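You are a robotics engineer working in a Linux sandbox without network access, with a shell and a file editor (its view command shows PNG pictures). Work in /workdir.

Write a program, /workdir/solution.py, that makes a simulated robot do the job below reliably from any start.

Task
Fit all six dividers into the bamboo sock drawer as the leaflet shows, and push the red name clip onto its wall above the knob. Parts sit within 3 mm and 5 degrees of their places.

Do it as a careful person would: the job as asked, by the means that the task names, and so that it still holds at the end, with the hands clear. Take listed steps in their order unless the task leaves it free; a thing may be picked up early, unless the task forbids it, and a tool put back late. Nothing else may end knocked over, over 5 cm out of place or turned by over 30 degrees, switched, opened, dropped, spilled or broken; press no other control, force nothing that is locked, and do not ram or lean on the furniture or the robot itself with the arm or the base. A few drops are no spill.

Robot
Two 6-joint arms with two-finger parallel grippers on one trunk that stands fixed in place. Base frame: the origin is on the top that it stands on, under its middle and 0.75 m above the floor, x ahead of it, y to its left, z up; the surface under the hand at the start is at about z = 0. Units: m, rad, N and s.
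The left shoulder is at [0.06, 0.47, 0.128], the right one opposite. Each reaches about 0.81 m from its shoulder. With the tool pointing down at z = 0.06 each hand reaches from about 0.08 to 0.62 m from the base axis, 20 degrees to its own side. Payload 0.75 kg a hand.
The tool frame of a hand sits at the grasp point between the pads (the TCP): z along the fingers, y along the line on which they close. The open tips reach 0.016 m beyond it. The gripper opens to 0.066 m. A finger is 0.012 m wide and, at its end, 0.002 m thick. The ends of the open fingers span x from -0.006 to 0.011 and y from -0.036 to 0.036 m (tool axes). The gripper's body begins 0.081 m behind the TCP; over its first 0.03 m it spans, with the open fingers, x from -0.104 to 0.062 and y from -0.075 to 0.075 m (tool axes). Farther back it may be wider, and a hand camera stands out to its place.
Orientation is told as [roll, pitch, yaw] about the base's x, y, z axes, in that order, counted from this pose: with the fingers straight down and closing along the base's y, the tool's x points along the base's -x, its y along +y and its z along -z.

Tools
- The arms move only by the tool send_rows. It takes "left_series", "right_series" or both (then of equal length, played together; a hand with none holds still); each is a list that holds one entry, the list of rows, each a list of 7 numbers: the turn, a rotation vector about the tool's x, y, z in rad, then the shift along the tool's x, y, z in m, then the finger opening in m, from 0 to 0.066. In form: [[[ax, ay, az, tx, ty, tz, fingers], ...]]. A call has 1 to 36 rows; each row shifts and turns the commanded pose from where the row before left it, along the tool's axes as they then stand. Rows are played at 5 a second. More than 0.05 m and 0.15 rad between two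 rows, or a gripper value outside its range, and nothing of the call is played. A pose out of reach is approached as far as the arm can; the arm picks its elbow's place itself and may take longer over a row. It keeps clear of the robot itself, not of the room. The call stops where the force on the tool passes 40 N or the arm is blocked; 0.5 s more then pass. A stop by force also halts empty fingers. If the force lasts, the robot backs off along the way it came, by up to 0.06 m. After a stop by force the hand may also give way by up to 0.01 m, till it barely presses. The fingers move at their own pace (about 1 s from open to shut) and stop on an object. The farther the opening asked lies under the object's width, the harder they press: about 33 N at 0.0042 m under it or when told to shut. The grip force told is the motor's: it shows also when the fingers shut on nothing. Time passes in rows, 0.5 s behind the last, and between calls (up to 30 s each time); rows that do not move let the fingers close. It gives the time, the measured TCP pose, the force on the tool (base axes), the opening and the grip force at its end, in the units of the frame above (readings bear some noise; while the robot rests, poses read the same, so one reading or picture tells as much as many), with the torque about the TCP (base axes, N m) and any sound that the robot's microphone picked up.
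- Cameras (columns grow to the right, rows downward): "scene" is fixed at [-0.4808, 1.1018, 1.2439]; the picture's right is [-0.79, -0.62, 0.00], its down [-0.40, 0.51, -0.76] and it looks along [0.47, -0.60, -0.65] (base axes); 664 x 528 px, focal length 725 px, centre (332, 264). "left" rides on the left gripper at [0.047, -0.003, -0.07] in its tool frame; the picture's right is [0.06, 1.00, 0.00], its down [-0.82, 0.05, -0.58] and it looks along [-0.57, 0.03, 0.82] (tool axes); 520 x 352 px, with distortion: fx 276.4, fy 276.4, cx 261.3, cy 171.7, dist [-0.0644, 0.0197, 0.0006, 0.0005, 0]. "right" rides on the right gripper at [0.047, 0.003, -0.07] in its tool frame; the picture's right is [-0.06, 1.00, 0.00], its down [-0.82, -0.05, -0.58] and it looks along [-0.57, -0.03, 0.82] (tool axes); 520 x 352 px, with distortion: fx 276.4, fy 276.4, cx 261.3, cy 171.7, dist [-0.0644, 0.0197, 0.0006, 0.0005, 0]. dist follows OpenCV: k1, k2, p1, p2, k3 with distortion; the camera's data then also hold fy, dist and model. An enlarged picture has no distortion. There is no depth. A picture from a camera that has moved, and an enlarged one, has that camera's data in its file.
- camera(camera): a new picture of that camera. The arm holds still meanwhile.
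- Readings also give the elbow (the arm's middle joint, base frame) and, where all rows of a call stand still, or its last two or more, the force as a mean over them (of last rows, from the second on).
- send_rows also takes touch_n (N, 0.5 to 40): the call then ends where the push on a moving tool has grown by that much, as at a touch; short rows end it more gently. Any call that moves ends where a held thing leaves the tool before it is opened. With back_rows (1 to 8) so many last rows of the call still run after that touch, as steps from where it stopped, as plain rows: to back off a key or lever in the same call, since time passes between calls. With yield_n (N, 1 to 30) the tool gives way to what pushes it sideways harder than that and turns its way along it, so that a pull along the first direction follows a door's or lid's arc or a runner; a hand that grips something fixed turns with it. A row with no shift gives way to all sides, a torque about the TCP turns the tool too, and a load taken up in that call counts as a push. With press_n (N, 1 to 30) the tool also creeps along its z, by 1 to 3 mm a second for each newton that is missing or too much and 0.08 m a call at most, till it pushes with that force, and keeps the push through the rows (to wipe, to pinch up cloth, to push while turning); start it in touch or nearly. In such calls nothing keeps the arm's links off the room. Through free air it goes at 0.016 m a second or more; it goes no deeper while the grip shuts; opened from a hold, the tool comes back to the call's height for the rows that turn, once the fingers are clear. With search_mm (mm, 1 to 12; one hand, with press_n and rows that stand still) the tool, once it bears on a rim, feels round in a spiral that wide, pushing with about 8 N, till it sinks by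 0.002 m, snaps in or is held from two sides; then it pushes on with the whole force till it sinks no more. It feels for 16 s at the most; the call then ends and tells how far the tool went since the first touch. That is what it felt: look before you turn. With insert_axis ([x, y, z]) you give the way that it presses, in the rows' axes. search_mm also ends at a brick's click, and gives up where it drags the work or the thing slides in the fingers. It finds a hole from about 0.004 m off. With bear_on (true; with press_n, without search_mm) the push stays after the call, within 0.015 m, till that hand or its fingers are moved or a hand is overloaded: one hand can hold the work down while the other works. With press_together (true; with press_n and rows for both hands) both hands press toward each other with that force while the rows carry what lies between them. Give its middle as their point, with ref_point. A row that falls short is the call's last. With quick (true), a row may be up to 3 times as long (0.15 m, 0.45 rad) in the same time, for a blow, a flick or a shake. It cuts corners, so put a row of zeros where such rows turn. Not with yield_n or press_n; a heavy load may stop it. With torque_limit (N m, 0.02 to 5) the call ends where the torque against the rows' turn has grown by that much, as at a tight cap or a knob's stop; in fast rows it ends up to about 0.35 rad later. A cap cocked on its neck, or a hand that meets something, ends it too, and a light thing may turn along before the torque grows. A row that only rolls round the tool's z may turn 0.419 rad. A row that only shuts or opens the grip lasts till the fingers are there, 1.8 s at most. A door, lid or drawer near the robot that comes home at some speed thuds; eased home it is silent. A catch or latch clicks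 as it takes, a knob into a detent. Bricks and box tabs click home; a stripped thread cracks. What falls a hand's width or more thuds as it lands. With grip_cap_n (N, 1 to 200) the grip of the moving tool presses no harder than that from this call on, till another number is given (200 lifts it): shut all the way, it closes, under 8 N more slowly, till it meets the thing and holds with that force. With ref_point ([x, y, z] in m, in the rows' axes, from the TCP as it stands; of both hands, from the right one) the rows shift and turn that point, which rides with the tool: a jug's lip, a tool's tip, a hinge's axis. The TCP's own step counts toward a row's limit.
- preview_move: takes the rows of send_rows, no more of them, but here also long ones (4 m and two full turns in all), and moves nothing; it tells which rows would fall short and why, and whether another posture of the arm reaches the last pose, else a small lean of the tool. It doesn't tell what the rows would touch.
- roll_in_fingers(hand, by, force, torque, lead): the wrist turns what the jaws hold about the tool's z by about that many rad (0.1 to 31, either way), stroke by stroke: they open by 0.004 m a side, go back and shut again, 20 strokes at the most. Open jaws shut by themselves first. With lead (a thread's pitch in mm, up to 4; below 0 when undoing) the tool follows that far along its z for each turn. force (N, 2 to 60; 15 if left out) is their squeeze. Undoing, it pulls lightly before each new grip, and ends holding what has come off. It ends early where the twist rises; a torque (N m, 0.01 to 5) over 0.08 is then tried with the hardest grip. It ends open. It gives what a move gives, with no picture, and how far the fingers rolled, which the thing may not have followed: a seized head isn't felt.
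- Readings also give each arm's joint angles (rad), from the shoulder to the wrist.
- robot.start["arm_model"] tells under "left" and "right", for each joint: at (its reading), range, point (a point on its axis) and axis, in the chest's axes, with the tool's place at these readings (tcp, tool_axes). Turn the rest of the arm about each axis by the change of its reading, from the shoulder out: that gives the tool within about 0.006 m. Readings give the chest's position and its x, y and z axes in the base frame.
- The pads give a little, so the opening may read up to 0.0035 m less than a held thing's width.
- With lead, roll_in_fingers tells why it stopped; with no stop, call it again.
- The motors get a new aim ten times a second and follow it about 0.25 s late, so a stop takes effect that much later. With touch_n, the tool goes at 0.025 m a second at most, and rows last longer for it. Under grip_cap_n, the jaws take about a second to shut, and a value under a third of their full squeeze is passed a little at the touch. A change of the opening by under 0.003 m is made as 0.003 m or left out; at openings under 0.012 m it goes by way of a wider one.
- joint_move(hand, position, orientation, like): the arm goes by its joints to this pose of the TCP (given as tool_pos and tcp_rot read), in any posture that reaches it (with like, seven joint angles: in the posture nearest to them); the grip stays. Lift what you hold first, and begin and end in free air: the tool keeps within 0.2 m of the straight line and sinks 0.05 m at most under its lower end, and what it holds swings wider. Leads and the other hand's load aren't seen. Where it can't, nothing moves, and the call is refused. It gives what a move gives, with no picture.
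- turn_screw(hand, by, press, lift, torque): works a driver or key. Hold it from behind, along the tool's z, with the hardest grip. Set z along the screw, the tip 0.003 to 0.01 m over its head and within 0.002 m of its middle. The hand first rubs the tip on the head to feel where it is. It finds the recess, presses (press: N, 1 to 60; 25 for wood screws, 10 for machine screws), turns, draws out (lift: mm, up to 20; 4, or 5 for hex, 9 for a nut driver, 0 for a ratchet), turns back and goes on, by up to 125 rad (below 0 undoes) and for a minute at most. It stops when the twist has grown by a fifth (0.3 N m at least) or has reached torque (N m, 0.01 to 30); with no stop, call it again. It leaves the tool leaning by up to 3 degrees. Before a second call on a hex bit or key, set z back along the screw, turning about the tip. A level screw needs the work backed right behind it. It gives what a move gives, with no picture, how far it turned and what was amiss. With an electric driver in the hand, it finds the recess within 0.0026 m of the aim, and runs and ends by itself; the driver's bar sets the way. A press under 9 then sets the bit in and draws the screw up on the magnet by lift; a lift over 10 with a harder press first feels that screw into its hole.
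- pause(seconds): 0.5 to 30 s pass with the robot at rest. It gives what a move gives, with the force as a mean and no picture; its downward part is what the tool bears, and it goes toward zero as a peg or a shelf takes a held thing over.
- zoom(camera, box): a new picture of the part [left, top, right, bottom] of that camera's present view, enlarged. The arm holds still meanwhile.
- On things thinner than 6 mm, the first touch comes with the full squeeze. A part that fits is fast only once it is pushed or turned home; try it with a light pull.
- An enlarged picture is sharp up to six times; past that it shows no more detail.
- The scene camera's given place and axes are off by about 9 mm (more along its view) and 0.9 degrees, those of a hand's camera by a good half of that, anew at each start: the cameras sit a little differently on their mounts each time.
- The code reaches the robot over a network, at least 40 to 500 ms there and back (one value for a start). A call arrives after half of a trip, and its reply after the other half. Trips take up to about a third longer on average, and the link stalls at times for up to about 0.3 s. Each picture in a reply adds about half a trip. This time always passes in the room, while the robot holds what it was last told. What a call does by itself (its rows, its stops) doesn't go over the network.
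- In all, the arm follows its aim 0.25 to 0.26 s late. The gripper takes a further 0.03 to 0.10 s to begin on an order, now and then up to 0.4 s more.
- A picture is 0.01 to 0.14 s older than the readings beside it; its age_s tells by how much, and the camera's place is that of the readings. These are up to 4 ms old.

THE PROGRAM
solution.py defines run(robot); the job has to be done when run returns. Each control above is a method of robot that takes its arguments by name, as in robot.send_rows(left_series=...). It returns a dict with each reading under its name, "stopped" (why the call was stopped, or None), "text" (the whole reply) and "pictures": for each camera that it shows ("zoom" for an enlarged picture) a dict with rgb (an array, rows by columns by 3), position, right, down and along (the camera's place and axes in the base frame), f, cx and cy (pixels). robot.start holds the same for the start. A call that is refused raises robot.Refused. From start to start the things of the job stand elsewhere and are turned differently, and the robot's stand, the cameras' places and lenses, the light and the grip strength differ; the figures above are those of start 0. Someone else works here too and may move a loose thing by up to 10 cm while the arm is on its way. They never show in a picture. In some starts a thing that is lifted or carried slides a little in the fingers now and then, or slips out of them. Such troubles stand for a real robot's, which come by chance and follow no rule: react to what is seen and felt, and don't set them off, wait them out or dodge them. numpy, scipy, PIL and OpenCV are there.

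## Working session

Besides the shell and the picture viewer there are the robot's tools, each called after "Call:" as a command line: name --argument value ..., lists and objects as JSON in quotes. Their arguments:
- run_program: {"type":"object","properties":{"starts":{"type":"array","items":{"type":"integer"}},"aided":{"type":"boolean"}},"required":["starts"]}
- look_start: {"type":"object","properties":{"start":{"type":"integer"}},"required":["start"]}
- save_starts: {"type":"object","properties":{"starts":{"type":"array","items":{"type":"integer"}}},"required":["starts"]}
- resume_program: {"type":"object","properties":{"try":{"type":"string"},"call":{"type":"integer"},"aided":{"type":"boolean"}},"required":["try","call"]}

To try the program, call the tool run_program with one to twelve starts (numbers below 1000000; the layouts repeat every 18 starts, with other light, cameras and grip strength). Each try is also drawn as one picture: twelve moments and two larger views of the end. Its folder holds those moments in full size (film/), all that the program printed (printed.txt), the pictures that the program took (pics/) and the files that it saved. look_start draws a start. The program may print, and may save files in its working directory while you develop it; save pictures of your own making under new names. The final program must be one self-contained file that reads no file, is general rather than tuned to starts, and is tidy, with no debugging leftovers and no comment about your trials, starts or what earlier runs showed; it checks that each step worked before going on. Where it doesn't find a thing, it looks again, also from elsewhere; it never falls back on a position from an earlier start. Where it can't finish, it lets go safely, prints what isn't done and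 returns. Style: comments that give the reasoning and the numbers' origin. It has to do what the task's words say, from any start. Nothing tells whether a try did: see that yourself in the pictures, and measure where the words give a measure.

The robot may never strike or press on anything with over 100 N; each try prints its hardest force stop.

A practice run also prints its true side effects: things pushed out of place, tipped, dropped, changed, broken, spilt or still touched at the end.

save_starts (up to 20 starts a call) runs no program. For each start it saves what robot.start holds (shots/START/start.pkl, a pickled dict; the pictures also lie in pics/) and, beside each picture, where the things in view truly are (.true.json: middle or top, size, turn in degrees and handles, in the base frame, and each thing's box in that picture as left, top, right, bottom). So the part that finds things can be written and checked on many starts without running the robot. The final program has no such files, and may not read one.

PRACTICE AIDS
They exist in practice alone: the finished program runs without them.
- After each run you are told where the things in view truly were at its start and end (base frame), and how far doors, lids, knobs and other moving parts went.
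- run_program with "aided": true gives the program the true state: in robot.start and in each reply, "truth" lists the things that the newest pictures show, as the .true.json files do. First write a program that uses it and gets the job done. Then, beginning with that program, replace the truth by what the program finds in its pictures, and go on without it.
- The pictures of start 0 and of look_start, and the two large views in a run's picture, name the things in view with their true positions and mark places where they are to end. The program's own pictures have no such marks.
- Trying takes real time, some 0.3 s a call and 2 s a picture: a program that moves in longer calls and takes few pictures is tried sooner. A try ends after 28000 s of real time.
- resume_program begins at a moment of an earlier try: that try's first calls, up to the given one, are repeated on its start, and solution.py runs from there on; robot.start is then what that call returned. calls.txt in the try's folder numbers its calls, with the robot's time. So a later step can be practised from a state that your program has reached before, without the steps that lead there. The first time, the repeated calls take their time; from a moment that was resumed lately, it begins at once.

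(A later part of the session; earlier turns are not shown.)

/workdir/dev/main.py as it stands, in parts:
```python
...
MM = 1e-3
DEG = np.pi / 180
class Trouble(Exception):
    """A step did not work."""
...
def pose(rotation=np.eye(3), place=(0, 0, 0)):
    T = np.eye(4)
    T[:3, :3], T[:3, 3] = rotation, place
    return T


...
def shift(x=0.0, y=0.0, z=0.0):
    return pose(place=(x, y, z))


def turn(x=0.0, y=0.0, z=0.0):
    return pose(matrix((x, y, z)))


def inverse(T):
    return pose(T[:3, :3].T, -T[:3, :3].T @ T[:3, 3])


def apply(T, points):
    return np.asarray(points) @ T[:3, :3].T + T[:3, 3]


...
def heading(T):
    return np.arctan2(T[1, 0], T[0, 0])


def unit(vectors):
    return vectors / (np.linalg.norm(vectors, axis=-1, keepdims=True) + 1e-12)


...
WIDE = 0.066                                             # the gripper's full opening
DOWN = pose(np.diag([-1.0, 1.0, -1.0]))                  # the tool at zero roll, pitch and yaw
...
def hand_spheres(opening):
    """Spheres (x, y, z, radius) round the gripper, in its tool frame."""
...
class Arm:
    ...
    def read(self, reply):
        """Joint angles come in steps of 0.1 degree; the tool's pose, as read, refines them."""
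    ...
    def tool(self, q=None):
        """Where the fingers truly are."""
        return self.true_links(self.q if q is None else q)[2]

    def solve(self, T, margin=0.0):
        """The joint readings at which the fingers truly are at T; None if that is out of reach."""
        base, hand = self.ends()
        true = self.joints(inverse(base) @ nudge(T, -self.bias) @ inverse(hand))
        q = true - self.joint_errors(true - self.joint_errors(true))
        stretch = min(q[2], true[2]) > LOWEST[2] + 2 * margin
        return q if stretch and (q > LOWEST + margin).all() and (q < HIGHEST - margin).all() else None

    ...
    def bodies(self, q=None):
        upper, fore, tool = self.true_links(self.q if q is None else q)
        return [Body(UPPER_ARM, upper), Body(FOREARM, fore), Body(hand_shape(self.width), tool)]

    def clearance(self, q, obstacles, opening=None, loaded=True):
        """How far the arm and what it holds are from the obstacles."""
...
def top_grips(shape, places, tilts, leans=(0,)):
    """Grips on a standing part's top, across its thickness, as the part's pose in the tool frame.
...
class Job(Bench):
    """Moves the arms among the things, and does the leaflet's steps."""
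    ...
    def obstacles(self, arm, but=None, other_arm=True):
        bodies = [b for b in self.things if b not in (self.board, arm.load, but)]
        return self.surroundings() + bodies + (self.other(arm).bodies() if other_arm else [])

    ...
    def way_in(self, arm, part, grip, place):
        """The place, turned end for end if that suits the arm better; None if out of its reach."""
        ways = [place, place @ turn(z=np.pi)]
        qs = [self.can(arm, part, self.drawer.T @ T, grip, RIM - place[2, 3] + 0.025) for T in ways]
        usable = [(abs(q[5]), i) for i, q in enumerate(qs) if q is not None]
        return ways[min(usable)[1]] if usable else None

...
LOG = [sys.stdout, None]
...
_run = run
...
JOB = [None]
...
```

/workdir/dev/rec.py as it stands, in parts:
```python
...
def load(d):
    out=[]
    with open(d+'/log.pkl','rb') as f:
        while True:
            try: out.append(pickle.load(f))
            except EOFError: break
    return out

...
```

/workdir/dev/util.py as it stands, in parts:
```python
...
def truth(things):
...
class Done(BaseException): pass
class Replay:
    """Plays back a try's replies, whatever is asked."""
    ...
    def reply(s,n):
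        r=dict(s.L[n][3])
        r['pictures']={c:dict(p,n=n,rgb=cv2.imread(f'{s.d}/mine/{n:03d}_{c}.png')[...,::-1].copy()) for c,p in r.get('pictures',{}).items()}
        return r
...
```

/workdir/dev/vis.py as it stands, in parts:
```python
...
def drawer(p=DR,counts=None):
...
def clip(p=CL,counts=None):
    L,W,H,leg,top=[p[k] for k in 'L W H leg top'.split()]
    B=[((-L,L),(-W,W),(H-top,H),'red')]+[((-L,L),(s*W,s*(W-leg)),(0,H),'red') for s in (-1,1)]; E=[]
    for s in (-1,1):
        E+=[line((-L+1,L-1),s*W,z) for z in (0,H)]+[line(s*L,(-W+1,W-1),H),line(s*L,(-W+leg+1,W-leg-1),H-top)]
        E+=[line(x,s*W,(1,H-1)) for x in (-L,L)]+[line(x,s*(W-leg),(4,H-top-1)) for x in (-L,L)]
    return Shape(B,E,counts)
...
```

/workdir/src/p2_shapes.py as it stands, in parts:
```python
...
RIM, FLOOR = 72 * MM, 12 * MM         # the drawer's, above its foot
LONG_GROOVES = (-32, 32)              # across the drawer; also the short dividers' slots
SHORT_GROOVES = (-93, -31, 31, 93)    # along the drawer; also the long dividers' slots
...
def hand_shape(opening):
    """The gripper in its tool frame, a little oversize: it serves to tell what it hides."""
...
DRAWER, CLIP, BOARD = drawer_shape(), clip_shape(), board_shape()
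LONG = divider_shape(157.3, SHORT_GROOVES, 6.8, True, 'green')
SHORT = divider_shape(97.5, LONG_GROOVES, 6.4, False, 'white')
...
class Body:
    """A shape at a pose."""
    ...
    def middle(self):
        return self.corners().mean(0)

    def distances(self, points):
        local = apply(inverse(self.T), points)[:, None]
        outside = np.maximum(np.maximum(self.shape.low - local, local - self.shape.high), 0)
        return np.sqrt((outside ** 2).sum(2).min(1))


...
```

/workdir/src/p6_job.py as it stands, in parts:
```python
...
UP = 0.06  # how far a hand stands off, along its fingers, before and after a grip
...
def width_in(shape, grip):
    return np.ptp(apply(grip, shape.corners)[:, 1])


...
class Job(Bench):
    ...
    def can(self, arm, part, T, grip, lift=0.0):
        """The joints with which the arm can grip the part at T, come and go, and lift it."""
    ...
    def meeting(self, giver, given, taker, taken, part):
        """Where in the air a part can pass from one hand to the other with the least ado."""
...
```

```bash
cd /workdir && cat src/p6_job.py
```

```text
# ---------------------------------------------------------------------------------------------
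# The job
# ---------------------------------------------------------------------------------------------

UP = 0.06  # how far a hand stands off, along its fingers, before and after a grip
NARROW = 0.026  # how much wider than a part the fingers open beside its neighbours


def box(x, y, z, T=np.eye(4)):
    return Body(Shape([(x, y, z, 'dark')]), T)


def top_grips(shape, places, tilts, leans=(0,)):
    """Grips on a standing part's top, across its thickness, as the part's pose in the tool frame.

    The fingertips reach 22 mm down a divider and 14 mm down the clip.
    """
    height = shape.height + (2 if shape is CLIP else -6) * MM
    choices = sorted(itertools.product(places, tilts, leans, (0, np.pi)),
                     key=lambda c: places.index(c[0]) + tilts.index(c[1]) + 2 * leans.index(c[2]))
    return [inverse(turn(z=flip) @ shift(x * MM, 0, height) @ turn(y=tilt * DEG)
                    @ turn(x=lean * DEG) @ DOWN) for x, tilt, lean, flip in choices]


def width_in(shape, grip):
    return np.ptp(apply(grip, shape.corners)[:, 1])


def ends_off(part, goal):
    """How far the part's two lower ends are from the goal's, in the goal's axes."""
    ends = np.outer((-1, 1), (part.shape.half_length, 0, 0))
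    return apply(inverse(goal) @ part.T, ends) - ends


class Job(Bench):
    """Moves the arms among the things, and does the leaflet's steps."""

    def other(self, arm):
        return self.arms[arm is self.arms[0]]

    # -- Getting about ------------------------------------------------------------------------

    def surroundings(self):
        """What stands round the board is not mapped but kept out of: the table, the mast behind,
        the leaflet leaning back ahead, the clear box on the left, odds and ends on the right."""
        board = shift(*self.board.T[:2, 3])
        return [box((-900, 900), (-900, 900), (-200, 8.5)), box((-400, 65), (-65, 65), (0, 600)),
                box((0, 300), (-350, 350), (0, 320), board @ shift(x=0.21) @ turn(y=28 * DEG)),
                box((-220, 400), (458, 900), (0, 235), board),
                box((-250, 400), (-900, -600), (0, 60), board),
                box((0, 400), (-900, -760), (0, 320), board)]

    def obstacles(self, arm, but=None, other_arm=True):
        bodies = [b for b in self.things if b not in (self.board, arm.load, but)]
        return self.surroundings() + bodies + (self.other(arm).bodies() if other_arm else [])

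    def route(self, arm, goal):
        """Joint positions through which the arm gets to the goal with 15 mm to spare."""
        obstacles = self.obstacles(arm)
        ends = [arm.clearance(q, obstacles) for q in (arm.q, goal)]
        if ends[1] < 0:
            return None

        def free(a, b):
            count = int(np.abs((b - a) * (1, 1, 1, 0.5, 0.5, 0.4)).max() / 0.04) + 2
            for q in np.linspace(a, b, count)[np.argsort(np.arange(count) * 0.618 % 1)]:
                # Near an end that is itself in a tight spot, less has to do.
                need = min([0.015] + [gap - MM + 0.05 * np.abs(q - end).max()
                                      for gap, end in zip(ends, (arm.q, goal))])
                if arm.clearance(q, obstacles) < need:
                    return False
            return True

        def raised(q, height):
            above = arm.solve(shift(z=height) @ arm.tool(q))
            return q - (0, 2 * height, 0, 0, 0, 0) if above is None else above

        random = np.random.default_rng(0)
        routes = [[goal]] + [[raised(arm.q, h), raised(goal, h), goal] for h in (0.04, 0.08, 0.14)]
        for spread in np.linspace(0.1, 0.7, 120):
            via = np.clip((arm.q + goal) / 2 + random.normal(0, spread, 6), LOWEST, HIGHEST)
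            routes.append([raised(arm.q, 0.04), via, raised(goal, 0.04), goal])
        return next((stops for stops in routes
                     if all(free(a, b) for a, b in zip([arm.q] + stops, stops))), None)

    def travel(self, arm, T):
        goal, other = arm.solve(T, margin=-0.02), self.other(arm)
        if goal is None:
            raise Trouble(f'the {arm.side} arm does not reach')
        stops = self.route(arm, goal)
        if stops is None and not other.load:
            self.park(other)
            stops = self.route(arm, goal)
        if stops is None:
            raise Trouble(f'no free way for the {arm.side} arm')
        log('travel', arm.side, len(stops), T[:3, 3] / MM)
        arm.sweep(stops, 0.8 if arm.load else 1)

    def park(self, arm):
        """Draws an arm back, high over its own end of the board."""
        side = np.sign(arm.shoulder[1])
        stops = self.route(arm, arm.joints(tool_pose(0.24, 0.33 * side, 0.22, 0, 0, -0.6 * side)))
        if stops:
            arm.sweep(stops)

    def watch(self, arm, body):
        """Sends a free hand to where its camera shows the most of a body's edges."""
        focus, choices = body.middle(), []
        bearing = np.arctan2(*(focus - arm.shoulder)[1::-1])
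        # The body is to appear 10 degrees short of the fingertips, where nothing hides it.
        eye = inverse(shift(*arm.mount[:3, 3]) @ turn(y=-17 * DEG))
        for swing, dip, far in itertools.product(span(1.2, 0.4), (30, 45, 60), (0.22, 0.3, 0.38, 0.46)):
            T = (shift(*focus) @ turn(z=bearing + swing) @ turn(y=(dip - 90) * DEG) @ DOWN
                 @ shift(z=-far) @ eye)
            q = arm.solve(T, margin=0.03)
            if q is not None and arm.clearance(q, self.obstacles(arm)) > 0.025:
                choices.append((T, q))
        view = View(arm.lens, None, None, self.other(arm).bodies(),
                    Body(hand_shape(WIDE), inverse(arm.mount)))

        def worth(choice):
            view.T = choice[0] @ arm.mount
            outline = view.outline([body, self.drawer], self.things, spacing=3)
            counts = np.bincount(3 * outline.owner + outline.axis, minlength=6)
            return np.sqrt(counts) @ (1, 1, 1, 0.3, 0.3, 0.3) - 1.5 * np.abs(choice[1] - arm.q).max()

        if not choices:
            raise Trouble(f'the {arm.side} hand has nowhere to watch from')
        arm.opening = WIDE
        self.travel(arm, max(choices, key=worth)[0])

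    # -- Planning grips -----------------------------------------------------------------------

    def can(self, arm, part, T, grip, lift=0.0):
        """The joints with which the arm can grip the part at T, come and go, and lift it."""
        tool = T @ inverse(grip)
        qs = [arm.solve(P, 0.03) for P in (tool, tool @ shift(z=-UP), shift(z=lift) @ tool)]
        if any(q is None for q in qs) or np.ptp(qs, axis=0).max() > 1:
            return None
        obstacles = self.obstacles(arm, but=part, other_arm=False)
        opening = min(width_in(part.shape, grip) + NARROW, WIDE)
        clear = all(arm.clearance(q, obstacles, opening, loaded=False) > 2 * MM for q in qs)
        return qs[0] if clear else None

    def meeting(self, giver, given, taker, taken, part):
        """Where in the air a part can pass from one hand to the other with the least ado."""
        choices = []
        for x, y, z, yaw in itertools.product((0.3, 0.38), (-0.06, 0.02, 0.1), (0.13, 0.18),
                                              np.arange(-6, 6) * np.pi / 6):
            T = shift(x, y, z) @ turn(z=yaw)
            qs = [arm.solve(T @ inverse(grip), 0.15) for arm, grip in ((giver, given), (taker, taken))]
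            if all(q is not None for q in qs):
                choices.append((np.square(np.array(qs) - (0, 0, 1.5, 0, 1.4, 0)).sum(), T, qs))
        for _, T, qs in sorted(choices, key=lambda choice: choice[0])[:25]:
            if (taker.clearance(qs[1], giver.bodies(qs[0]), WIDE, loaded=False) > 0.012
                    and self.can(giver, part, T, given) is not None
                    and self.can(taker, part, T, taken) is not None):
                return T
        return None

    def plan(self, part, place):
        """The hands and grips by which a part gets to its place: [(arm, grip, meeting pose)]."""
        shape, options = part.shape, []
        leans = (0, -10, 10, -20, 20, -28, 28) if shape is CLIP else (0,)
        grips = top_grips(shape, (0,), (0, -10, 10, -20, 20, -30, 30, -40, 40), leans)
        for grip, arm in itertools.product(grips, self.arms):
            if self.way_in(arm, part, grip, place) is not None:
                if self.can(arm, part, part.T, grip, 0.09) is not None:
                    return [(arm, grip, None)]
                options.append((arm, grip))
        end = shape.half_length / MM - 25
        for taker, taken in options:
            giver = self.other(taker)
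            for given in top_grips(shape, (-end,), (-50, -40, -30)) + top_grips(shape, (end,), (40, 30)):
                if self.can(giver, part, part.T, given, 0.09) is not None:
                    T = self.meeting(giver, given, taker, taken, part)
                    if T is not None:
                        return [(giver, given, None), (taker, taken, T)]
        raise Trouble('no grip takes it to its place')

    def way_in(self, arm, part, grip, place):
        """The place, turned end for end if that suits the arm better; None if out of its reach."""
        ways = [place, place @ turn(z=np.pi)]
        qs = [self.can(arm, part, self.drawer.T @ T, grip, RIM - place[2, 3] + 0.025) for T in ways]
        usable = [(abs(q[5]), i) for i, q in enumerate(qs) if q is not None]
        return ways[min(usable)[1]] if usable else None

    # -- Handling parts -----------------------------------------------------------------------

    def take(self, arm, part, grip):
        """Grips a part where it stands or where the other hand holds it."""
        giver, width = self.holder(part), width_in(part.shape, grip)
        arm.opening = WIDE
        self.travel(arm, part.T @ inverse(grip) @ shift(z=-UP))
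        expected = part.T
        if self.look([part], [arm, giver] if giver else [arm]):
            raise Trouble('it is not to be seen')
        if np.abs(ends_off(part, expected)).max() > 0.02:
            raise Trouble('it has moved')
        goal = part.T @ inverse(grip)
        arm.set_fingers(min(width + NARROW, WIDE))
        arm.line(goal)
        arm.trim(goal, within=0.8 * MM)
        log('at grip', offset(arm.tool(), goal) / MM)
        arm.set_fingers(0.0)
        log('width', arm.width / MM)
        if not width - 4.2 * MM < arm.width < width + 3 * MM:
            self.let_go(arm)
            raise Trouble('the grip missed it')
        arm.load, arm.grip = part, squared(inverse(arm.tool()) @ part.T)
        self.seats.pop(part, None)
        if giver:
            self.let_go(giver)
        else:
            arm.line(shift(z=0.09) @ arm.tool())

    def let_go(self, arm):
        arm.load = None
        arm.set_fingers(min(arm.width + NARROW, WIDE))
        arm.line(arm.tool() @ shift(z=-UP))

    def insert(self, arm, part, place):
        """Lines a held part up over its place, lowers it in and presses it home."""
        entry = RIM - place[2, 3]  # its height above its seat when it reaches the rim

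        def goal(height):
            return self.drawer.T @ shift(z=height) @ place

        def go(height):
            arm.line(goal(height) @ inverse(arm.grip), pace=0.2)

        def trim():
            arm.trim(goal(0) @ inverse(arm.grip), arm.grip)

        def measure():
            points = np.r_[part.corners(), apply(goal(0), part.shape.corners * 1.1)]
            if self.look([self.drawer, part], self.arms, np.r_[points + 0.025, points - 0.025]):
                raise Trouble('it is not to be seen over the drawer')
            log('ends', ends_off(part, goal(entry)).ravel() / MM, 'grip', offset(arm.grip, grip0) / MM)
            return ends_off(part, goal(entry))

        grip0 = arm.grip
        self.travel(arm, goal(entry + 0.025) @ inverse(arm.grip))
        self.watch(self.other(arm), part)
        for _ in range(4):
            measure()
            go(entry + 6 * MM)
            for _ in range(4):
                trim()
                off = measure()
                if np.abs(off[:, :2]).max() < 1 * MM:
                    break
            for height in np.arange(off[:, 2].mean() - 4 * MM, 0, -4 * MM):
                go(entry + height)
                trim()
            go(entry - 7 * MM)
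            if measure()[:, 2].max() < -2.5 * MM:
                break
            go(entry + 0.02)
        else:
            raise Trouble('it does not go in')
        go(entry / 2)
        go(-2 * MM)
        for force in (28,) if part.shape is CLIP else (8, 16, 26):
            arm.push_down(force)
            log('pushed', ends_off(part, goal(0)).ravel() / MM)
            if ends_off(part, goal(0))[:, 2].mean() < 2.5 * MM:
                break
        self.seats[part], part.T = place, goal(0)
        self.let_go(arm)
        arm.set_fingers(WIDE)
        measure()

    def fit_part(self, part, place):
        for arm in self.arms:
            arm.calibrate()
        for arm, grip, meeting in self.plan(part, place):
            log('grip', arm.side, rotvec((grip @ DOWN)[:3, :3]) / DEG, inverse(grip)[:3, 3] / MM)
            if meeting is not None:
                giver = self.other(arm)
                self.travel(giver, meeting @ inverse(giver.grip))
            self.take(arm, part, grip)
        self.insert(arm, part, self.way_in(arm, part, grip, place))

    def survey(self):
        overviews, closeups = [self.overview()], [self.view(arm) for arm in self.arms]
        for poses in ROUND:
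            for arm, p in sorted(zip(self.arms, poses), key=lambda pair: -abs(pair[1][1])):
                arm.sweep([arm.joints(tool_pose(*p))])
            overviews.append(self.overview())
            closeups += [self.view(arm) for arm in self.arms]
        return self.map_table(overviews, closeups)

    def work(self):
        self.survey()
        places = [(LONG, shift(0, y * MM, FLOOR)) for y in LONG_GROOVES]
        places += [(SHORT, shift(x * MM, 0, FLOOR) @ turn(z=np.pi / 2)) for x in SHORT_GROOVES]
        places.append((CLIP, shift(0, -99.5 * MM, RIM - 23 * MM)))
        for shape, place in places:
            loose = [b for b in self.things if b.shape is shape and b not in self.seats]
            part = min(loose, key=lambda b: np.linalg.norm(b.middle() - self.drawer.middle()))
            log('=== part', shape.half_length, place[:3, 3] / MM)
            self.fit_part(part, place)
        for arm in self.arms:
            self.park(arm)


def squared(grip):
    """A part's pose in the tool frame once the pads have centred it and turned it parallel."""
    across = grip[:3, np.abs(grip[1, :3]).argmax()]
    T = pose(matrix(np.cross(across * np.sign(across[1]), (0, 1, 0)))) @ grip
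    return shift(y=-T[1, 3]) @ T


def run(robot):
    job = JOB[0] = Job(robot)
    job.work()
```

```bash
cd /workdir && cat dev/tail.py dev/util.py dev/build.sh dev/mont.py dev/t9.py
```

```text
# ---- development only ----
import sys, time
sys.path.insert(0, '/workdir/dev')
np.set_printoptions(precision=1, suppress=True, linewidth=220, legacy='1.25')
LOG = [sys.stdout, None]
def log(*a):
    print(f'[{LOG[1].n if LOG[1] else 0}|{time.process_time():.0f}]', *[round(float(x), 2) if isinstance(x, (float, np.floating)) else x for x in a], file=LOG[0], flush=True)
_run = run
def run(robot):
    from rec import Rec
    import traceback
    cv2.setNumThreads(1)
    LOG[:] = open('log.txt', 'w'), Rec(robot)
    try:
        _run(LOG[1])
    except Exception:
        log(traceback.format_exc()); print(traceback.format_exc()[-600:])
JOB = [None]
def draw(view, bodies, world):
    im = view.rgb.copy(); o = view.outline(bodies, world)
    if len(o.points):
        gap, w = view.match(o, 2)
        for p, g, a in zip(o.pixels, gap, w): cv2.circle(im, tuple(np.round(p).astype(int)), 0 if a > 0 and abs(g) < 1 else 1, (0, 0, 255) if a > 0 and abs(g) < 1 else (255, 0, 255), -1)
    return im
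def show(bench, views):
    import os
    d = getattr(LOG[1], '__dict__', {}).get('d', '.') + '/looks'; os.makedirs(d, exist_ok=True)
    ims = [draw(v, bench.things, bench.things) for v in views]
    side = np.zeros((706, 520, 3), np.uint8)
    for i, im in enumerate(ims[1:3]): side[353 * i:353 * i + im.shape[0], :im.shape[1]] = im[::-1, ::-1]
    cv2.imwrite(f'{d}/{LOG[1].n:03d}.jpg', np.hstack([np.pad(ims[0], ((0, 706 - len(ims[0])), (0, 0), (0, 0))), side])[..., ::-1], [cv2.IMWRITE_JPEG_QUALITY, 92])
import sys,time,pickle; sys.path.insert(0,'/workdir/dev')
from main import *
import main, rec
from mont import mont
np.set_printoptions(precision=2,suppress=True,linewidth=200)
def campose(p):
    u,_,vt=np.linalg.svd(np.array([p['right'],p['down'],p['along']]).T); return pose(u@vt,p['position'])
def draw(view,bodies,world,k=1):
    im=cv2.resize(view.rgb,None,fx=k,fy=k,interpolation=cv2.INTER_CUBIC) if k!=1 else view.rgb.copy()
    if not bodies: return im
    o=view.outline(bodies,world)
    if len(o.points):
        gap,w=view.match(o,2)
        for p,g,a in zip(o.pixels,gap,w): cv2.circle(im,tuple(np.round((p+.5)*k-.5).astype(int)),1 if k>1 else 0,(0,0,255) if a>0 and abs(g)<1 else (255,0,255),-1)
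    return im
NAMES={'bamboo sock drawer':DRAWER,'long divider':LONG,'short divider':SHORT,'red name clip':CLIP,'grey work board':BOARD}
def truth(things):
    W=[]
    for t in things:
        s=NAMES.get(t['name'])
        if s and 'yaw' in t:
            z=MAT_Z if s in(BOARD,DRAWER) or t['foot_top_z'][0]<.0101 else t['foot_top_z'][0]-.0003
            T=shift(*t['centre'][:2],z)@turn(z=t['yaw']*DEG)
            W.append(Body(s,T@shift(y=.01) if s is DRAWER else T))
    return W
def err(b,W):
    c=min((w for w in W if w.shape is b.shape),key=lambda w:np.linalg.norm(w.T[:3,3]-b.T[:3,3]),default=None)
    if c is None: return None
    d=(heading(b.T)-heading(c.T)+np.pi/2)%np.pi-np.pi/2
    return np.r_[(b.T[:3,3]-c.T[:3,3])/MM,d/DEG].round(1)
class Done(BaseException): pass
class Replay:
    """Plays back a try's replies, whatever is asked."""
    class Refused(Exception): pass
    def __init__(s,d,upto=10**9):
        s.d=d if '/' in d else '/workdir/runs/'+d; s.L=rec.load(s.d); s.n=0; s.start=s.reply(0); s.upto=upto; main.LOG[1]=s
    def reply(s,n):
        r=dict(s.L[n][3])
        r['pictures']={c:dict(p,n=n,rgb=cv2.imread(f'{s.d}/mine/{n:03d}_{c}.png')[...,::-1].copy()) for c,p in r.get('pictures',{}).items()}
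        return r
    def __getattr__(s,name):
        def g(**kw):
            s.n+=1
            if s.n>min(s.upto,len(s.L)-1): raise Done()
            if s.L[s.n][1]!=name and {name,s.L[s.n][1]}!={'zoom','camera'}: print('replay differs at',s.n,name,s.L[s.n][1]); raise Done()
            r=s.reply(s.n)
            if name in('zoom','camera'):
                p=list(r['pictures'].values())[0]; r['pictures']={'zoom':p,kw['camera']:p}
            return r
        return g
#!/bin/sh
cd /workdir; cat src/p*.py dev/tail.py > dev/main.py; cp dev/main.py solution.py
import sys
from PIL import Image
def mont(out, files, cols=3, rot=False, scale=1.0):
    ims=[Image.open(f).convert('RGB') if isinstance(f,str) else Image.fromarray(f) for f in files]
    if rot: ims=[i.rotate(180) for i in ims]
    if scale!=1: ims=[i.resize((int(i.width*scale),int(i.height*scale)),Image.LANCZOS) for i in ims]
    w=max(i.width for i in ims); h=max(i.height for i in ims)
    rows=(len(ims)+cols-1)//cols
    im=Image.new('RGB',(w*min(cols,len(ims)),h*rows))
    for j,i in enumerate(ims): im.paste(i,(w*(j%cols),h*(j//cols)))
    im.save(out)
if __name__=='__main__':
    a=sys.argv[1:]
    mont(a[0],a[4:],int(a[1]),int(a[2]),float(a[3]))
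from util import *
R=Replay(sys.argv[1]); j=Job(R); j.survey()
places = [(LONG, shift(0, y * MM, FLOOR)) for y in LONG_GROOVES]+[(SHORT, shift(x * MM, 0, FLOOR) @ turn(z=np.pi / 2)) for x in SHORT_GROOVES]+[(CLIP, shift(0, -99.5 * MM, RIM - 23 * MM))]
for shape,place in places:
    part=[b for b in j.things if b.shape is shape][0]
    try:
        for arm,grip,m in j.plan(part,place): log(arm.side,np.arccos(-grip[2,2])/DEG,inverse(grip)[:3,3],m is not None and (m[:3,3],heading(m)))
    except Trouble as e: log(e)
```

```bash
cd /workdir && ls runs/011_start0 runs/011_start0/film && tail -40 runs/011_start0/log.txt && cat dev/rec.py
```

```text
runs/011_start0:
calls.txt
film
film.png
log.pkl
log.txt
looks
mine
pics
printed.txt
solution.py

runs/011_start0/film:
00_0s.png
01_25s.png
02_50s.png
03_65s.png
04_108s.png
05_129s.png
06_155s.png
07_186s.png
08_219s.png
09_261s.png
10_306s.png
11_352s.png
[157|50] ends [0.4 0.1 5.6 0.4 0.7 5.8] grip [-0.4  0.2 -0.3 -1.9 -7.3 -0.6]
[167|51] look [0.81, 0.82] [0.8, 0.9, 0.77]
[167|51]   bias left [-0.7  0.5 -0.5 -0.4 -0.8  3.5]
[167|51]   bias right [-0.1  0.8 -0.5 -3.5  0.8 -0.4]
[167|51] ends [-1.2  0.2 -8.7 -1.2 -0.5 -9.3] grip [-0.2  0.2 -0.4 -2.1 -4.2  1.4]
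[170|51] push 8 [9.63, 6.66, 9.55] [ -0.5  -0.9  -0.   21.9  32.4 -13. ]
[171|51] pushed [-2.5  1.4  3.5 -2.6 -0.2 -2.9]
[177|52] look [0.73, 0.81] [0.75, 0.83, 0.79]
[177|52]   bias left [-0.1  0.6  0.4 -1.2 -2.1  2.2]
[177|52]   bias right [-0.2  0.8 -0.4 -3.5  5.  -1.4]
[177|52] ends [ -1.1  -0.3 -59.6  -1.1  -0.3 -59.8] grip [-0.2  0.2 -0.4 -2.1 -4.2  1.4]
[177|52] === part 0.1 [-31.   0.  12.]
[177|53] grip right [ 76.1  -0.  163.1] [72.5 -0.  52. ]
[177|53] travel right 3 [ 223.9 -157.5   99.5]
[180|53] look [0.94] [0.91, 0.8]
[180|53]   bias right [ 0.5 -0.1 -0.2 -2.8 -2.3  2.1]
[186|53] at grip [-0.7 -0.2  0.5  5.2 -4.3 -0.9]
[187|53] width 3.8
[188|53] grip left [  0.  -0. 180.] [ 0.  0. 52.]
[189|55] travel right 3 [343.1  36.  181.9]
[190|55] Traceback (most recent call last):
  File "solution.py", line 1532, in run
    _run(LOG[1])
    ~~~~^^^^^^^^
  File "solution.py", line 1515, in run
    job.work()
    ~~~~~~~~^^
  File "solution.py", line 1501, in work
    self.fit_part(part, place)
    ~~~~~~~~~~~~~^^^^^^^^^^^^^
  File "solution.py", line 1480, in fit_part
    self.take(arm, part, grip)
    ~~~~~~~~~^^^^^^^^^^^^^^^^^
  File "solution.py", line 1392, in take
    self.travel(arm, part.T @ inverse(grip) @ shift(z=-UP))
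    ~~~~~~~~~~~^^^^^^^^^^^^^^^^^^^^^^^^^^^^^^^^^^^^^^^^^^^^
  File "solution.py", line 1293, in travel
    raise Trouble(f'no free way for the {arm.side} arm')
<run_path>.Trouble: no free way for the left arm

"""Development only: records every call and reply."""
import os, cv2, pickle, numpy as np
class Rec:
    def __init__(s, robot):
        s._r=robot; s.start=robot.start; s.Refused=robot.Refused; s.n=0; os.makedirs('mine',exist_ok=True)
        s._f=open('log.pkl','wb'); s._dump('start',{},robot.start)
    def _dump(s,name,kw,r):
        d=dict(r)
        if 'pictures' in d:
            d['pictures']={c:{k:v for k,v in p.items() if k!='rgb'} for c,p in r['pictures'].items()}
            for c,p in r['pictures'].items():
                cv2.imwrite(f'mine/{s.n:03d}_{c}.png',p['rgb'][...,::-1])
        pickle.dump((s.n,name,kw,d),s._f); s._f.flush()
    def __getattr__(s,name):
        f=getattr(s._r,name)
        def g(**kw):
            s.n+=1
            try: r=f(**kw)
            except s.Refused as e:
                s._dump(name,kw,{'refused':str(e)}); raise
            s._dump(name,kw,r)
            for c,p in r.get('pictures',{}).items():
                p['n']=s.n
            return r
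        return g
def load(d):
    out=[]
    with open(d+'/log.pkl','rb') as f:
        while True:
            try: out.append(pickle.load(f))
            except EOFError: break
    return out

def pics(d):
    out={}
    for n,name,kw,r in load(d):
        for c,p in r.get('pictures',{}).items():
            p=dict(p); p['rgb']=cv2.imread(f'{d}/mine/{n:03d}_{c}.png')[...,::-1].copy(); p['cam']=kw.get('camera',c); p['n']=n
            out[n if n else c]=p
    return out
```

View /workdir/start0/pics/000_scene.png

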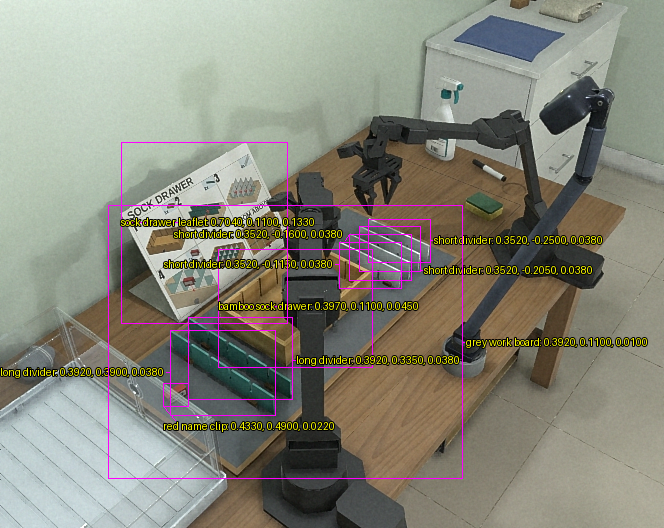

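View /workdir/runs/011_start0/film.png

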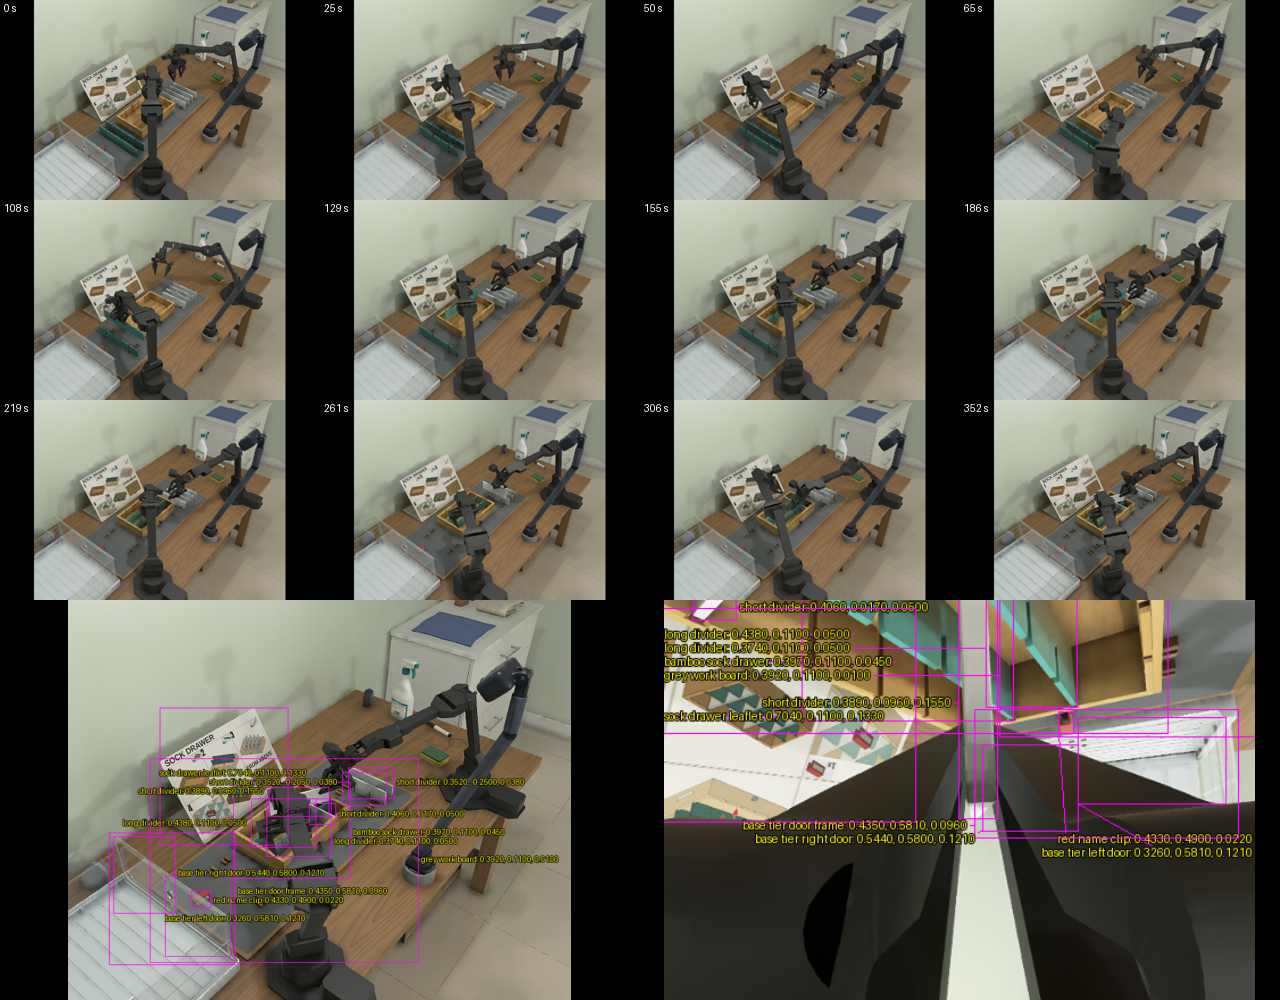

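```bash
cd /workdir/dev && cat > t11.py <<'EOF'
from util import *
import io
R=Replay(sys.argv[1]); main.LOG[0]=io.StringIO()
main.show=lambda *a:None
try: main._run(R)
except (Trouble,Done) as e: print(repr(e))
j=main.JOB[0]
for a in j.arms: a.robot=None
j.robot=None; j.survey_views=None
pickle.dump(j,open(sys.argv[2],'wb'))
L,Rr=j.arms
part=Rr.load
grip=top_grips(SHORT,(0,),(0,))
for g in grip:
  for up in (0,.02,.04,.06):
    q=L.solve(part.T@inverse(g)@shift(z=-up))
    print(up,q, q is not None and [round(L.clearance(q,[b],WIDE,False)/MM) for b in j.obstacles(L)])
EOF
time python t11.py 011_start0 /tmp/j0.pkl
```

```text
replay differs at 111 zoom send_rows
Done()Traceback (most recent call last):
  File "/workdir/dev/t11.py", line 16, in <module>
    q=L.solve(part.T@inverse(g)@shift(z=-up))
              ^^^^^^
AttributeError: 'NoneType' object has no attribute 'T'

real	0m32.841s
user	0m37.435s
sys	0m0.907s
```

```bash
cd /workdir/dev && diff -q main.py ../runs/011_start0/solution.py; python - <<'EOF'
import re
s=open('util.py').read()
old=s[s.index("        def g(**kw):\n            s.n+=1"):]
new='''        def g(**kw):
            pic=name in('zoom','camera')
            while True:
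                if s.n+1>min(s.upto,len(s.L)-1): raise Done()
                nxt=s.L[s.n+1]; ispic=nxt[1] in('zoom','camera')
                if pic and not ispic:
                    s.n+=1; s.last=s.reply(s.n)
                    for a in main.JOB[0].arms:
                        a.read(s.last)
                        if a.load: a.load.T=a.tool()@a.grip
                    continue
                if not pic and ispic: return s.last
                if name=='send_rows' and nxt[1]==name:
                    k=[k for k in kw if k.endswith('series')][0]; k2=[k for k in nxt[2] if k.endswith('series')][0]
                    a,b=len(kw[k][0]),len(nxt[2][k2][0])
                    if a==1 and b>1: return s.last
                    if a>1 and b==1:
                        s.n+=1; continue
                break
            s.n+=1
            r=s.reply(s.n)
            if pic:
                p=list(r['pictures'].values())[0]; r['pictures']={'zoom':p,kw['camera']:p}
            else: s.last=r
            return r
        return g
'''
open('util.py','w').write(s.replace(old,new))
EOF
time python t11.py 011_start0 /tmp/j0.pkl
```

```text
Trouble('no free way for the left arm')
0 [-0.85  0.53  0.97  0.03  1.65  1.23] [121, 207, 231, 103, 530, 641, 93, 102, 23, 284, 318, 84, 83, 325, 382, 78, -27]
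0.02 [-0.85  0.54  0.89  0.03  1.73  1.23] [121, 208, 240, 103, 539, 641, 111, 119, 26, 299, 331, 103, 103, 325, 377, 74, -40]
0.04 [-0.85  0.56  0.79  0.03  1.81  1.23] [120, 208, 250, 104, 548, 642, 130, 137, 33, 310, 345, 123, 123, 324, 372, 73, -39]
0.06 [-0.85  0.59  0.66  0.03  1.9   1.23] [119, 208, 259, 104, 557, 643, 148, 155, 48, 320, 359, 143, 143, 322, 369, 76, -24]
0 [-0.85  0.54  0.96  0.03  1.67 -1.91] [121, 207, 233, 103, 555, 680, 92, 99, 23, 289, 330, 84, 84, 325, 432, 131, 19]
0.02 [-0.85  0.55  0.87  0.03  1.74 -1.91] [121, 207, 242, 103, 562, 681, 110, 116, 26, 297, 338, 104, 103, 324, 429, 125, 20]
0.04 [-0.85  0.57  0.77  0.03  1.82 -1.91] [120, 208, 251, 104, 570, 681, 129, 135, 33, 306, 346, 124, 123, 323, 424, 120, 7]
0.06 [-0.85  0.61  0.63  0.03  1.92 -1.91] [119, 208, 261, 104, 579, 681, 148, 153, 48, 316, 355, 143, 143, 322, 419, 117, -3]
real	0m50.473s
user	0m59.995s
sys	0m1.087s
```

```bash
cd /workdir/dev && ls ../shots/0 ../shots/0/pics && cat > sim0.py <<'EOF'
from util import *
import json,io
class Still:
    class Refused(Exception): pass
    def __init__(s,n): s.start=pickle.load(open(f'/workdir/shots/{n}/start.pkl','rb'))
    def joint_move(s,**k): return s.start
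def bench(n):
    j=Job(Still(n))
    t=json.load(open(f'/workdir/shots/{n}/pics/000_scene.true.json'))
    t=t if isinstance(t,list) else t['things']
    j.things=truth(t); j.drawer=[b for b in j.things if b.shape is DRAWER][0]; j.board=[b for b in j.things if b.shape is BOARD][0]
    return j
PLACES = [(LONG, shift(0, y * MM, FLOOR)) for y in LONG_GROOVES]+[(SHORT, shift(x * MM, 0, FLOOR) @ turn(z=np.pi / 2)) for x in SHORT_GROOVES]+[(CLIP, shift(0, -99.5 * MM, RIM - 23 * MM))]
EOF
cat > t12.py <<'EOF'
from sim0 import *
for n in range(18):
    j=bench(n); out=[]
    for shape,place in PLACES:
        part=Body(shape,np.eye(4)); s=''
        for arm in j.arms:
            t=[t for t in (0,10,20,30,40,50) if any(j.way_in(arm,part,g,place) is not None for g in top_grips(shape,(0,),(t,-t)))]
            s+=arm.side[0].upper()+(f'{t[0]:02d}' if t else '--')
        out.append(s)
    print(n,j.drawer.T[:2,3],round(heading(j.drawer.T)/DEG),len(j.things),' '.join(out))
EOF
python t12.py
```

```text
../shots/0:
pics
start.pkl

../shots/0/pics:
000_left.json
000_left.png
000_left.true.json
000_right.json
000_right.png
000_right.true.json
000_scene.json
000_scene.png
000_scene.true.json
0 [0.41 0.11] -90 9 L00R40 L00R50 L00R-- L00R-- L00R-- L10R30 L00R30
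1 [0.36 0.08] -149 9 L00R30 L00R20 L00R-- L00R-- L00R30 L00R00 L00R--
2 [0.37 0.1 ] -110 9 L00R30 L00R30 L00R-- L00R-- L00R-- L00R20 L00R30
3 [0.37 0.13] -7 9 L00R-- L00R-- L00R30 L00R-- L00R-- L00R-- L00R20
4 [0.35 0.15] 164 9 L00R-- L00R-- L00R-- L00R-- L00R-- L00R-- L00R--
5 [0.42 0.15] -81 9 L00R-- L00R-- L00R-- L00R-- L00R-- L10R-- L00R40
6 [0.41 0.16] -90 9 L00R50 L00R-- L00R-- L00R-- L00R-- L00R-- L00R40
7 [0.4  0.07] -5 9 L00R40 L00R-- L00R20 L00R30 L00R30 L20R-- L20R00
8 [0.36 0.14] -22 9 L00R-- L00R-- L00R-- L00R-- L00R-- L00R-- L00R--
9 [0.36 0.17] 45 9 L00R50 L00R50 L00R-- L00R-- L00R-- L00R-- L00R40
10 [0.37 0.1 ] -173 9 L00R-- L00R30 L00R-- L00R-- L00R30 L00R20 L00R--
11 [0.37 0.16] 123 9 L00R-- L00R-- L00R-- L00R-- L00R-- L00R-- L00R--
12 [0.34 0.14] -156 9 L00R-- L00R40 L00R-- L00R-- L00R-- L00R20 L00R--
13 [0.35 0.1 ] -160 9 L00R50 L00R30 L00R-- L00R-- L00R30 L00R10 L00R--
14 [0.36 0.13] 178 9 L00R-- L00R-- L00R-- L00R-- L00R-- L00R30 L00R--
15 [0.45 0.15] -86 9 L00R-- L00R-- L00R-- L00R-- L00R-- L10R-- L00R40
16 [0.39 0.12] -152 9 L00R50 L00R40 L00R-- L00R-- L00R-- L00R30 L00R--
17 [0.36 0.08] -88 9 L00R20 L00R40 L00R-- L00R-- L00R30 L10R00 L00R10
```

```bash
cd /workdir && python - <<'EOF'
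s=open('src/p6_job.py').read()
old=s[s.index("def top_grips"):s.index("def width_in")]
new='''def top_grips(shape, places, tilts):
    """Grips on a part's top, across its thickness, as the part's pose in the tool frame.

    The fingertips reach 22 mm down a divider and 14 mm down the clip.
    """
    height = shape.height + (2 if shape is CLIP else -6) * MM
    return [inverse(turn(z=flip) @ shift(x, 0, height) @ turn(y=tilt * DEG) @ turn(z=spin) @ DOWN)
            for x, tilt, flip, spin in itertools.product(places, tilts, (0, np.pi), (0, np.pi))
            if x or tilt or not spin]


def fitting_grips(shape):
    """In the middle, where the fingers pass between the crossing dividers."""
    return top_grips(shape, [0], (0, 10, 20, 30))


def passing_grips(shape):
    """Toward an end and leaning outward, which leaves the middle free for the other hand."""
    return top_grips(shape, [min(shape.half_length - 0.017, 0.112)], (60, 50, 40, 30))


'''
s=s.replace(old,new)
old=s[s.index("    def meeting"):s.index("    def way_in")]
new='''    def meeting(self, giver, given, taker, taken, part):
        """Where in the air a part can pass from one hand to the other with the least ado."""
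        hand, spheres = Body(hand_shape(width_in(part.shape, given)), inverse(given)), hand_spheres(WIDE)
        for back in (0, UP / 2, UP):
            points = apply(inverse(taken) @ shift(z=-back), spheres[:, :3])
            if (hand.distances(points) - spheres[:, 3]).min() < 0.012:
                return None
        choices = []
        for lean in (0, 0.25, 0.5):  # the taker points straight down, or both lean in part
            down = unit(lean * given[2, :3] + (1 - lean) * taken[2, :3])
            level = pose(Rotation.align_vectors([(0, 0, -1)], [down])[0].as_matrix())
            for x, y, z, yaw in itertools.product((0.3, 0.38), (-0.06, 0.02, 0.1), (0.13, 0.18),
                                                  np.arange(12) * np.pi / 6):
                T = shift(x, y, z) @ turn(z=yaw) @ level
                qs = [giver.solve(T @ inverse(given), 0.15), taker.solve(T @ inverse(taken), 0.15)]
                if all(q is not None for q in qs):
                    strain = np.square(np.array(qs) - (0, 0, 1.5, 0, 1.3, 0)) @ (1, 1, 1, 1, 1, 0.2)
                    choices.append((strain.sum() + 2 * lean, T, qs))
        obstacles = self.obstacles(giver, but=part, other_arm=False)
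        for _, T, qs in sorted(choices, key=lambda choice: choice[0])[:25]:
            points = apply(T, part.shape.points[::12])
            if (min(body.distances(points).min() for body in obstacles) > 0.025
                    and taker.clearance(qs[1], giver.bodies(qs[0])[:2], WIDE, loaded=False) > 0.03
                    and self.can(giver, part, T, given) is not None
                    and self.can(taker, part, T, taken) is not None):
                return T
        return None

    def plan(self, part, place):
        """The hands and grips by which a part gets to its place: [(arm, grip, meeting pose)]."""
        last = [(arm, grip) for grip in fitting_grips(part.shape) for arm in self.arms
                if self.way_in(arm, part, grip, place) is not None]
        for arm, grip in last:
            if self.can(arm, part, part.T, grip, LIFT) is not None:
                return [(arm, grip, None)]
        first = [(arm, grip) for grip in passing_grips(part.shape) for arm in self.arms
                 if self.can(arm, part, part.T, grip, LIFT) is not None]
        for (taker, taken), (giver, given) in itertools.product(last, first):
            T = None if giver is taker else self.meeting(giver, given, taker, taken, part)
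            if T is not None:
                return [(giver, given, None), (taker, taken, T)]
        raise Trouble('no grip takes it to its place')

'''
s=s.replace(old,new)
s=s.replace("NARROW = 0.026","LIFT = 0.09  # takes a part clear of its neighbours\nNARROW = 0.026").replace("shift(z=0.09)","shift(z=LIFT)")
open('src/p6_job.py','w').write(s)
EOF
sh dev/build.sh; cd dev; cat > t13.py <<'EOF'
from sim0 import *
def desc(g):
    t=inverse(g); return f"x{t[0,3]/MM:.0f} t{np.arctan2(-t[0,2],-t[2,2])/DEG:.0f} c{'+' if t[0,0]>0 else '-'}"
for n in map(int,sys.argv[1:]):
    j=bench(n); print('start',n)
    for shape,place in PLACES:
        loose = [b for b in j.things if b.shape is shape and b not in j.seats]
        part = min(loose, key=lambda b: np.linalg.norm(b.middle() - j.drawer.middle()))
        t0=time.time()
        try:
            p=j.plan(part,place)
            if len(p)>1 or 't0' not in desc(p[0][1]).replace('-0','0'): print('  ',part.T[:2,3],' | '.join(f"{a.side[0]} {desc(g)} "+(f"{m[:3,3]} yaw {heading(m)/DEG:.0f} up {m[2,2]:.2f}" if m is not None else '') for a,g,m in p),f'{time.time()-t0:.1f}s')
        except Trouble as e: print('  ',part.T[:2,3],e)
        j.seats[part]=place; part.T=j.drawer.T@place
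EOF
python t13.py 0 4 7 9
```

```text
start 0
   [ 0.35 -0.12] r x-80 t-40 c+  | l x-0 t10 c- [0.38 0.1  0.13] yaw 90 up 1.00 0.2s
   [ 0.35 -0.16] r x-80 t-60 c+  | l x0 t-0 c- [0.38 0.1  0.13] yaw 90 up 0.97 0.2s
   [ 0.35 -0.2 ] r x-80 t-60 c+  | l x0 t-0 c- [0.38 0.1  0.13] yaw 90 up 0.97 0.2s
   [ 0.35 -0.25] r x0 t30 c-  0.0s
start 4
   [ 0.35 -0.12] r x-80 t-40 c+  | l x-0 t10 c- [0.38 0.1  0.13] yaw 90 up 1.00 0.2s
   [ 0.35 -0.16] r x-80 t-60 c+  | l x0 t-0 c- [0.38 0.1  0.13] yaw 90 up 0.97 0.2s
   [ 0.35 -0.2 ] r x-80 t-60 c+  | l x0 t-0 c- [0.38 0.1  0.13] yaw 90 up 0.97 0.2s
   [ 0.35 -0.25] r x-80 t-60 c+  | l x0 t-0 c- [0.38 0.1  0.13] yaw 90 up 0.97 0.2s
start 7
   [ 0.35 -0.12] r x-0 t20 c-  0.1s
   [ 0.35 -0.16] r x0 t30 c-  0.1s
   [ 0.35 -0.2 ] r x0 t30 c-  0.1s
   [ 0.35 -0.25] r x-80 t-60 c+  | l x-0 t20 c- [0.38 0.02 0.18] yaw 90 up 0.94 0.1s
   [0.45 0.46] l x0 t-20 c+  0.1s
start 9
   [0.39 0.39] l x-0 t-30 c+  0.1s
   [ 0.35 -0.07] r x-80 t-30 c+  | l x-0 t20 c- [0.38 0.1  0.13] yaw 90 up 0.99 0.2s
   [ 0.35 -0.11] r x-80 t-40 c+  | l x-0 t10 c- [0.38 0.1  0.13] yaw 90 up 1.00 0.1s
   [ 0.35 -0.15] r x-80 t-60 c+  | l x0 t-0 c- [0.38 0.1  0.13] yaw 90 up 0.97 0.1s
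   [ 0.35 -0.2 ] r x-80 t-60 c+  | l x0 t-0 c- [0.38 0.1  0.13] yaw 90 up 0.97 0.2s
```

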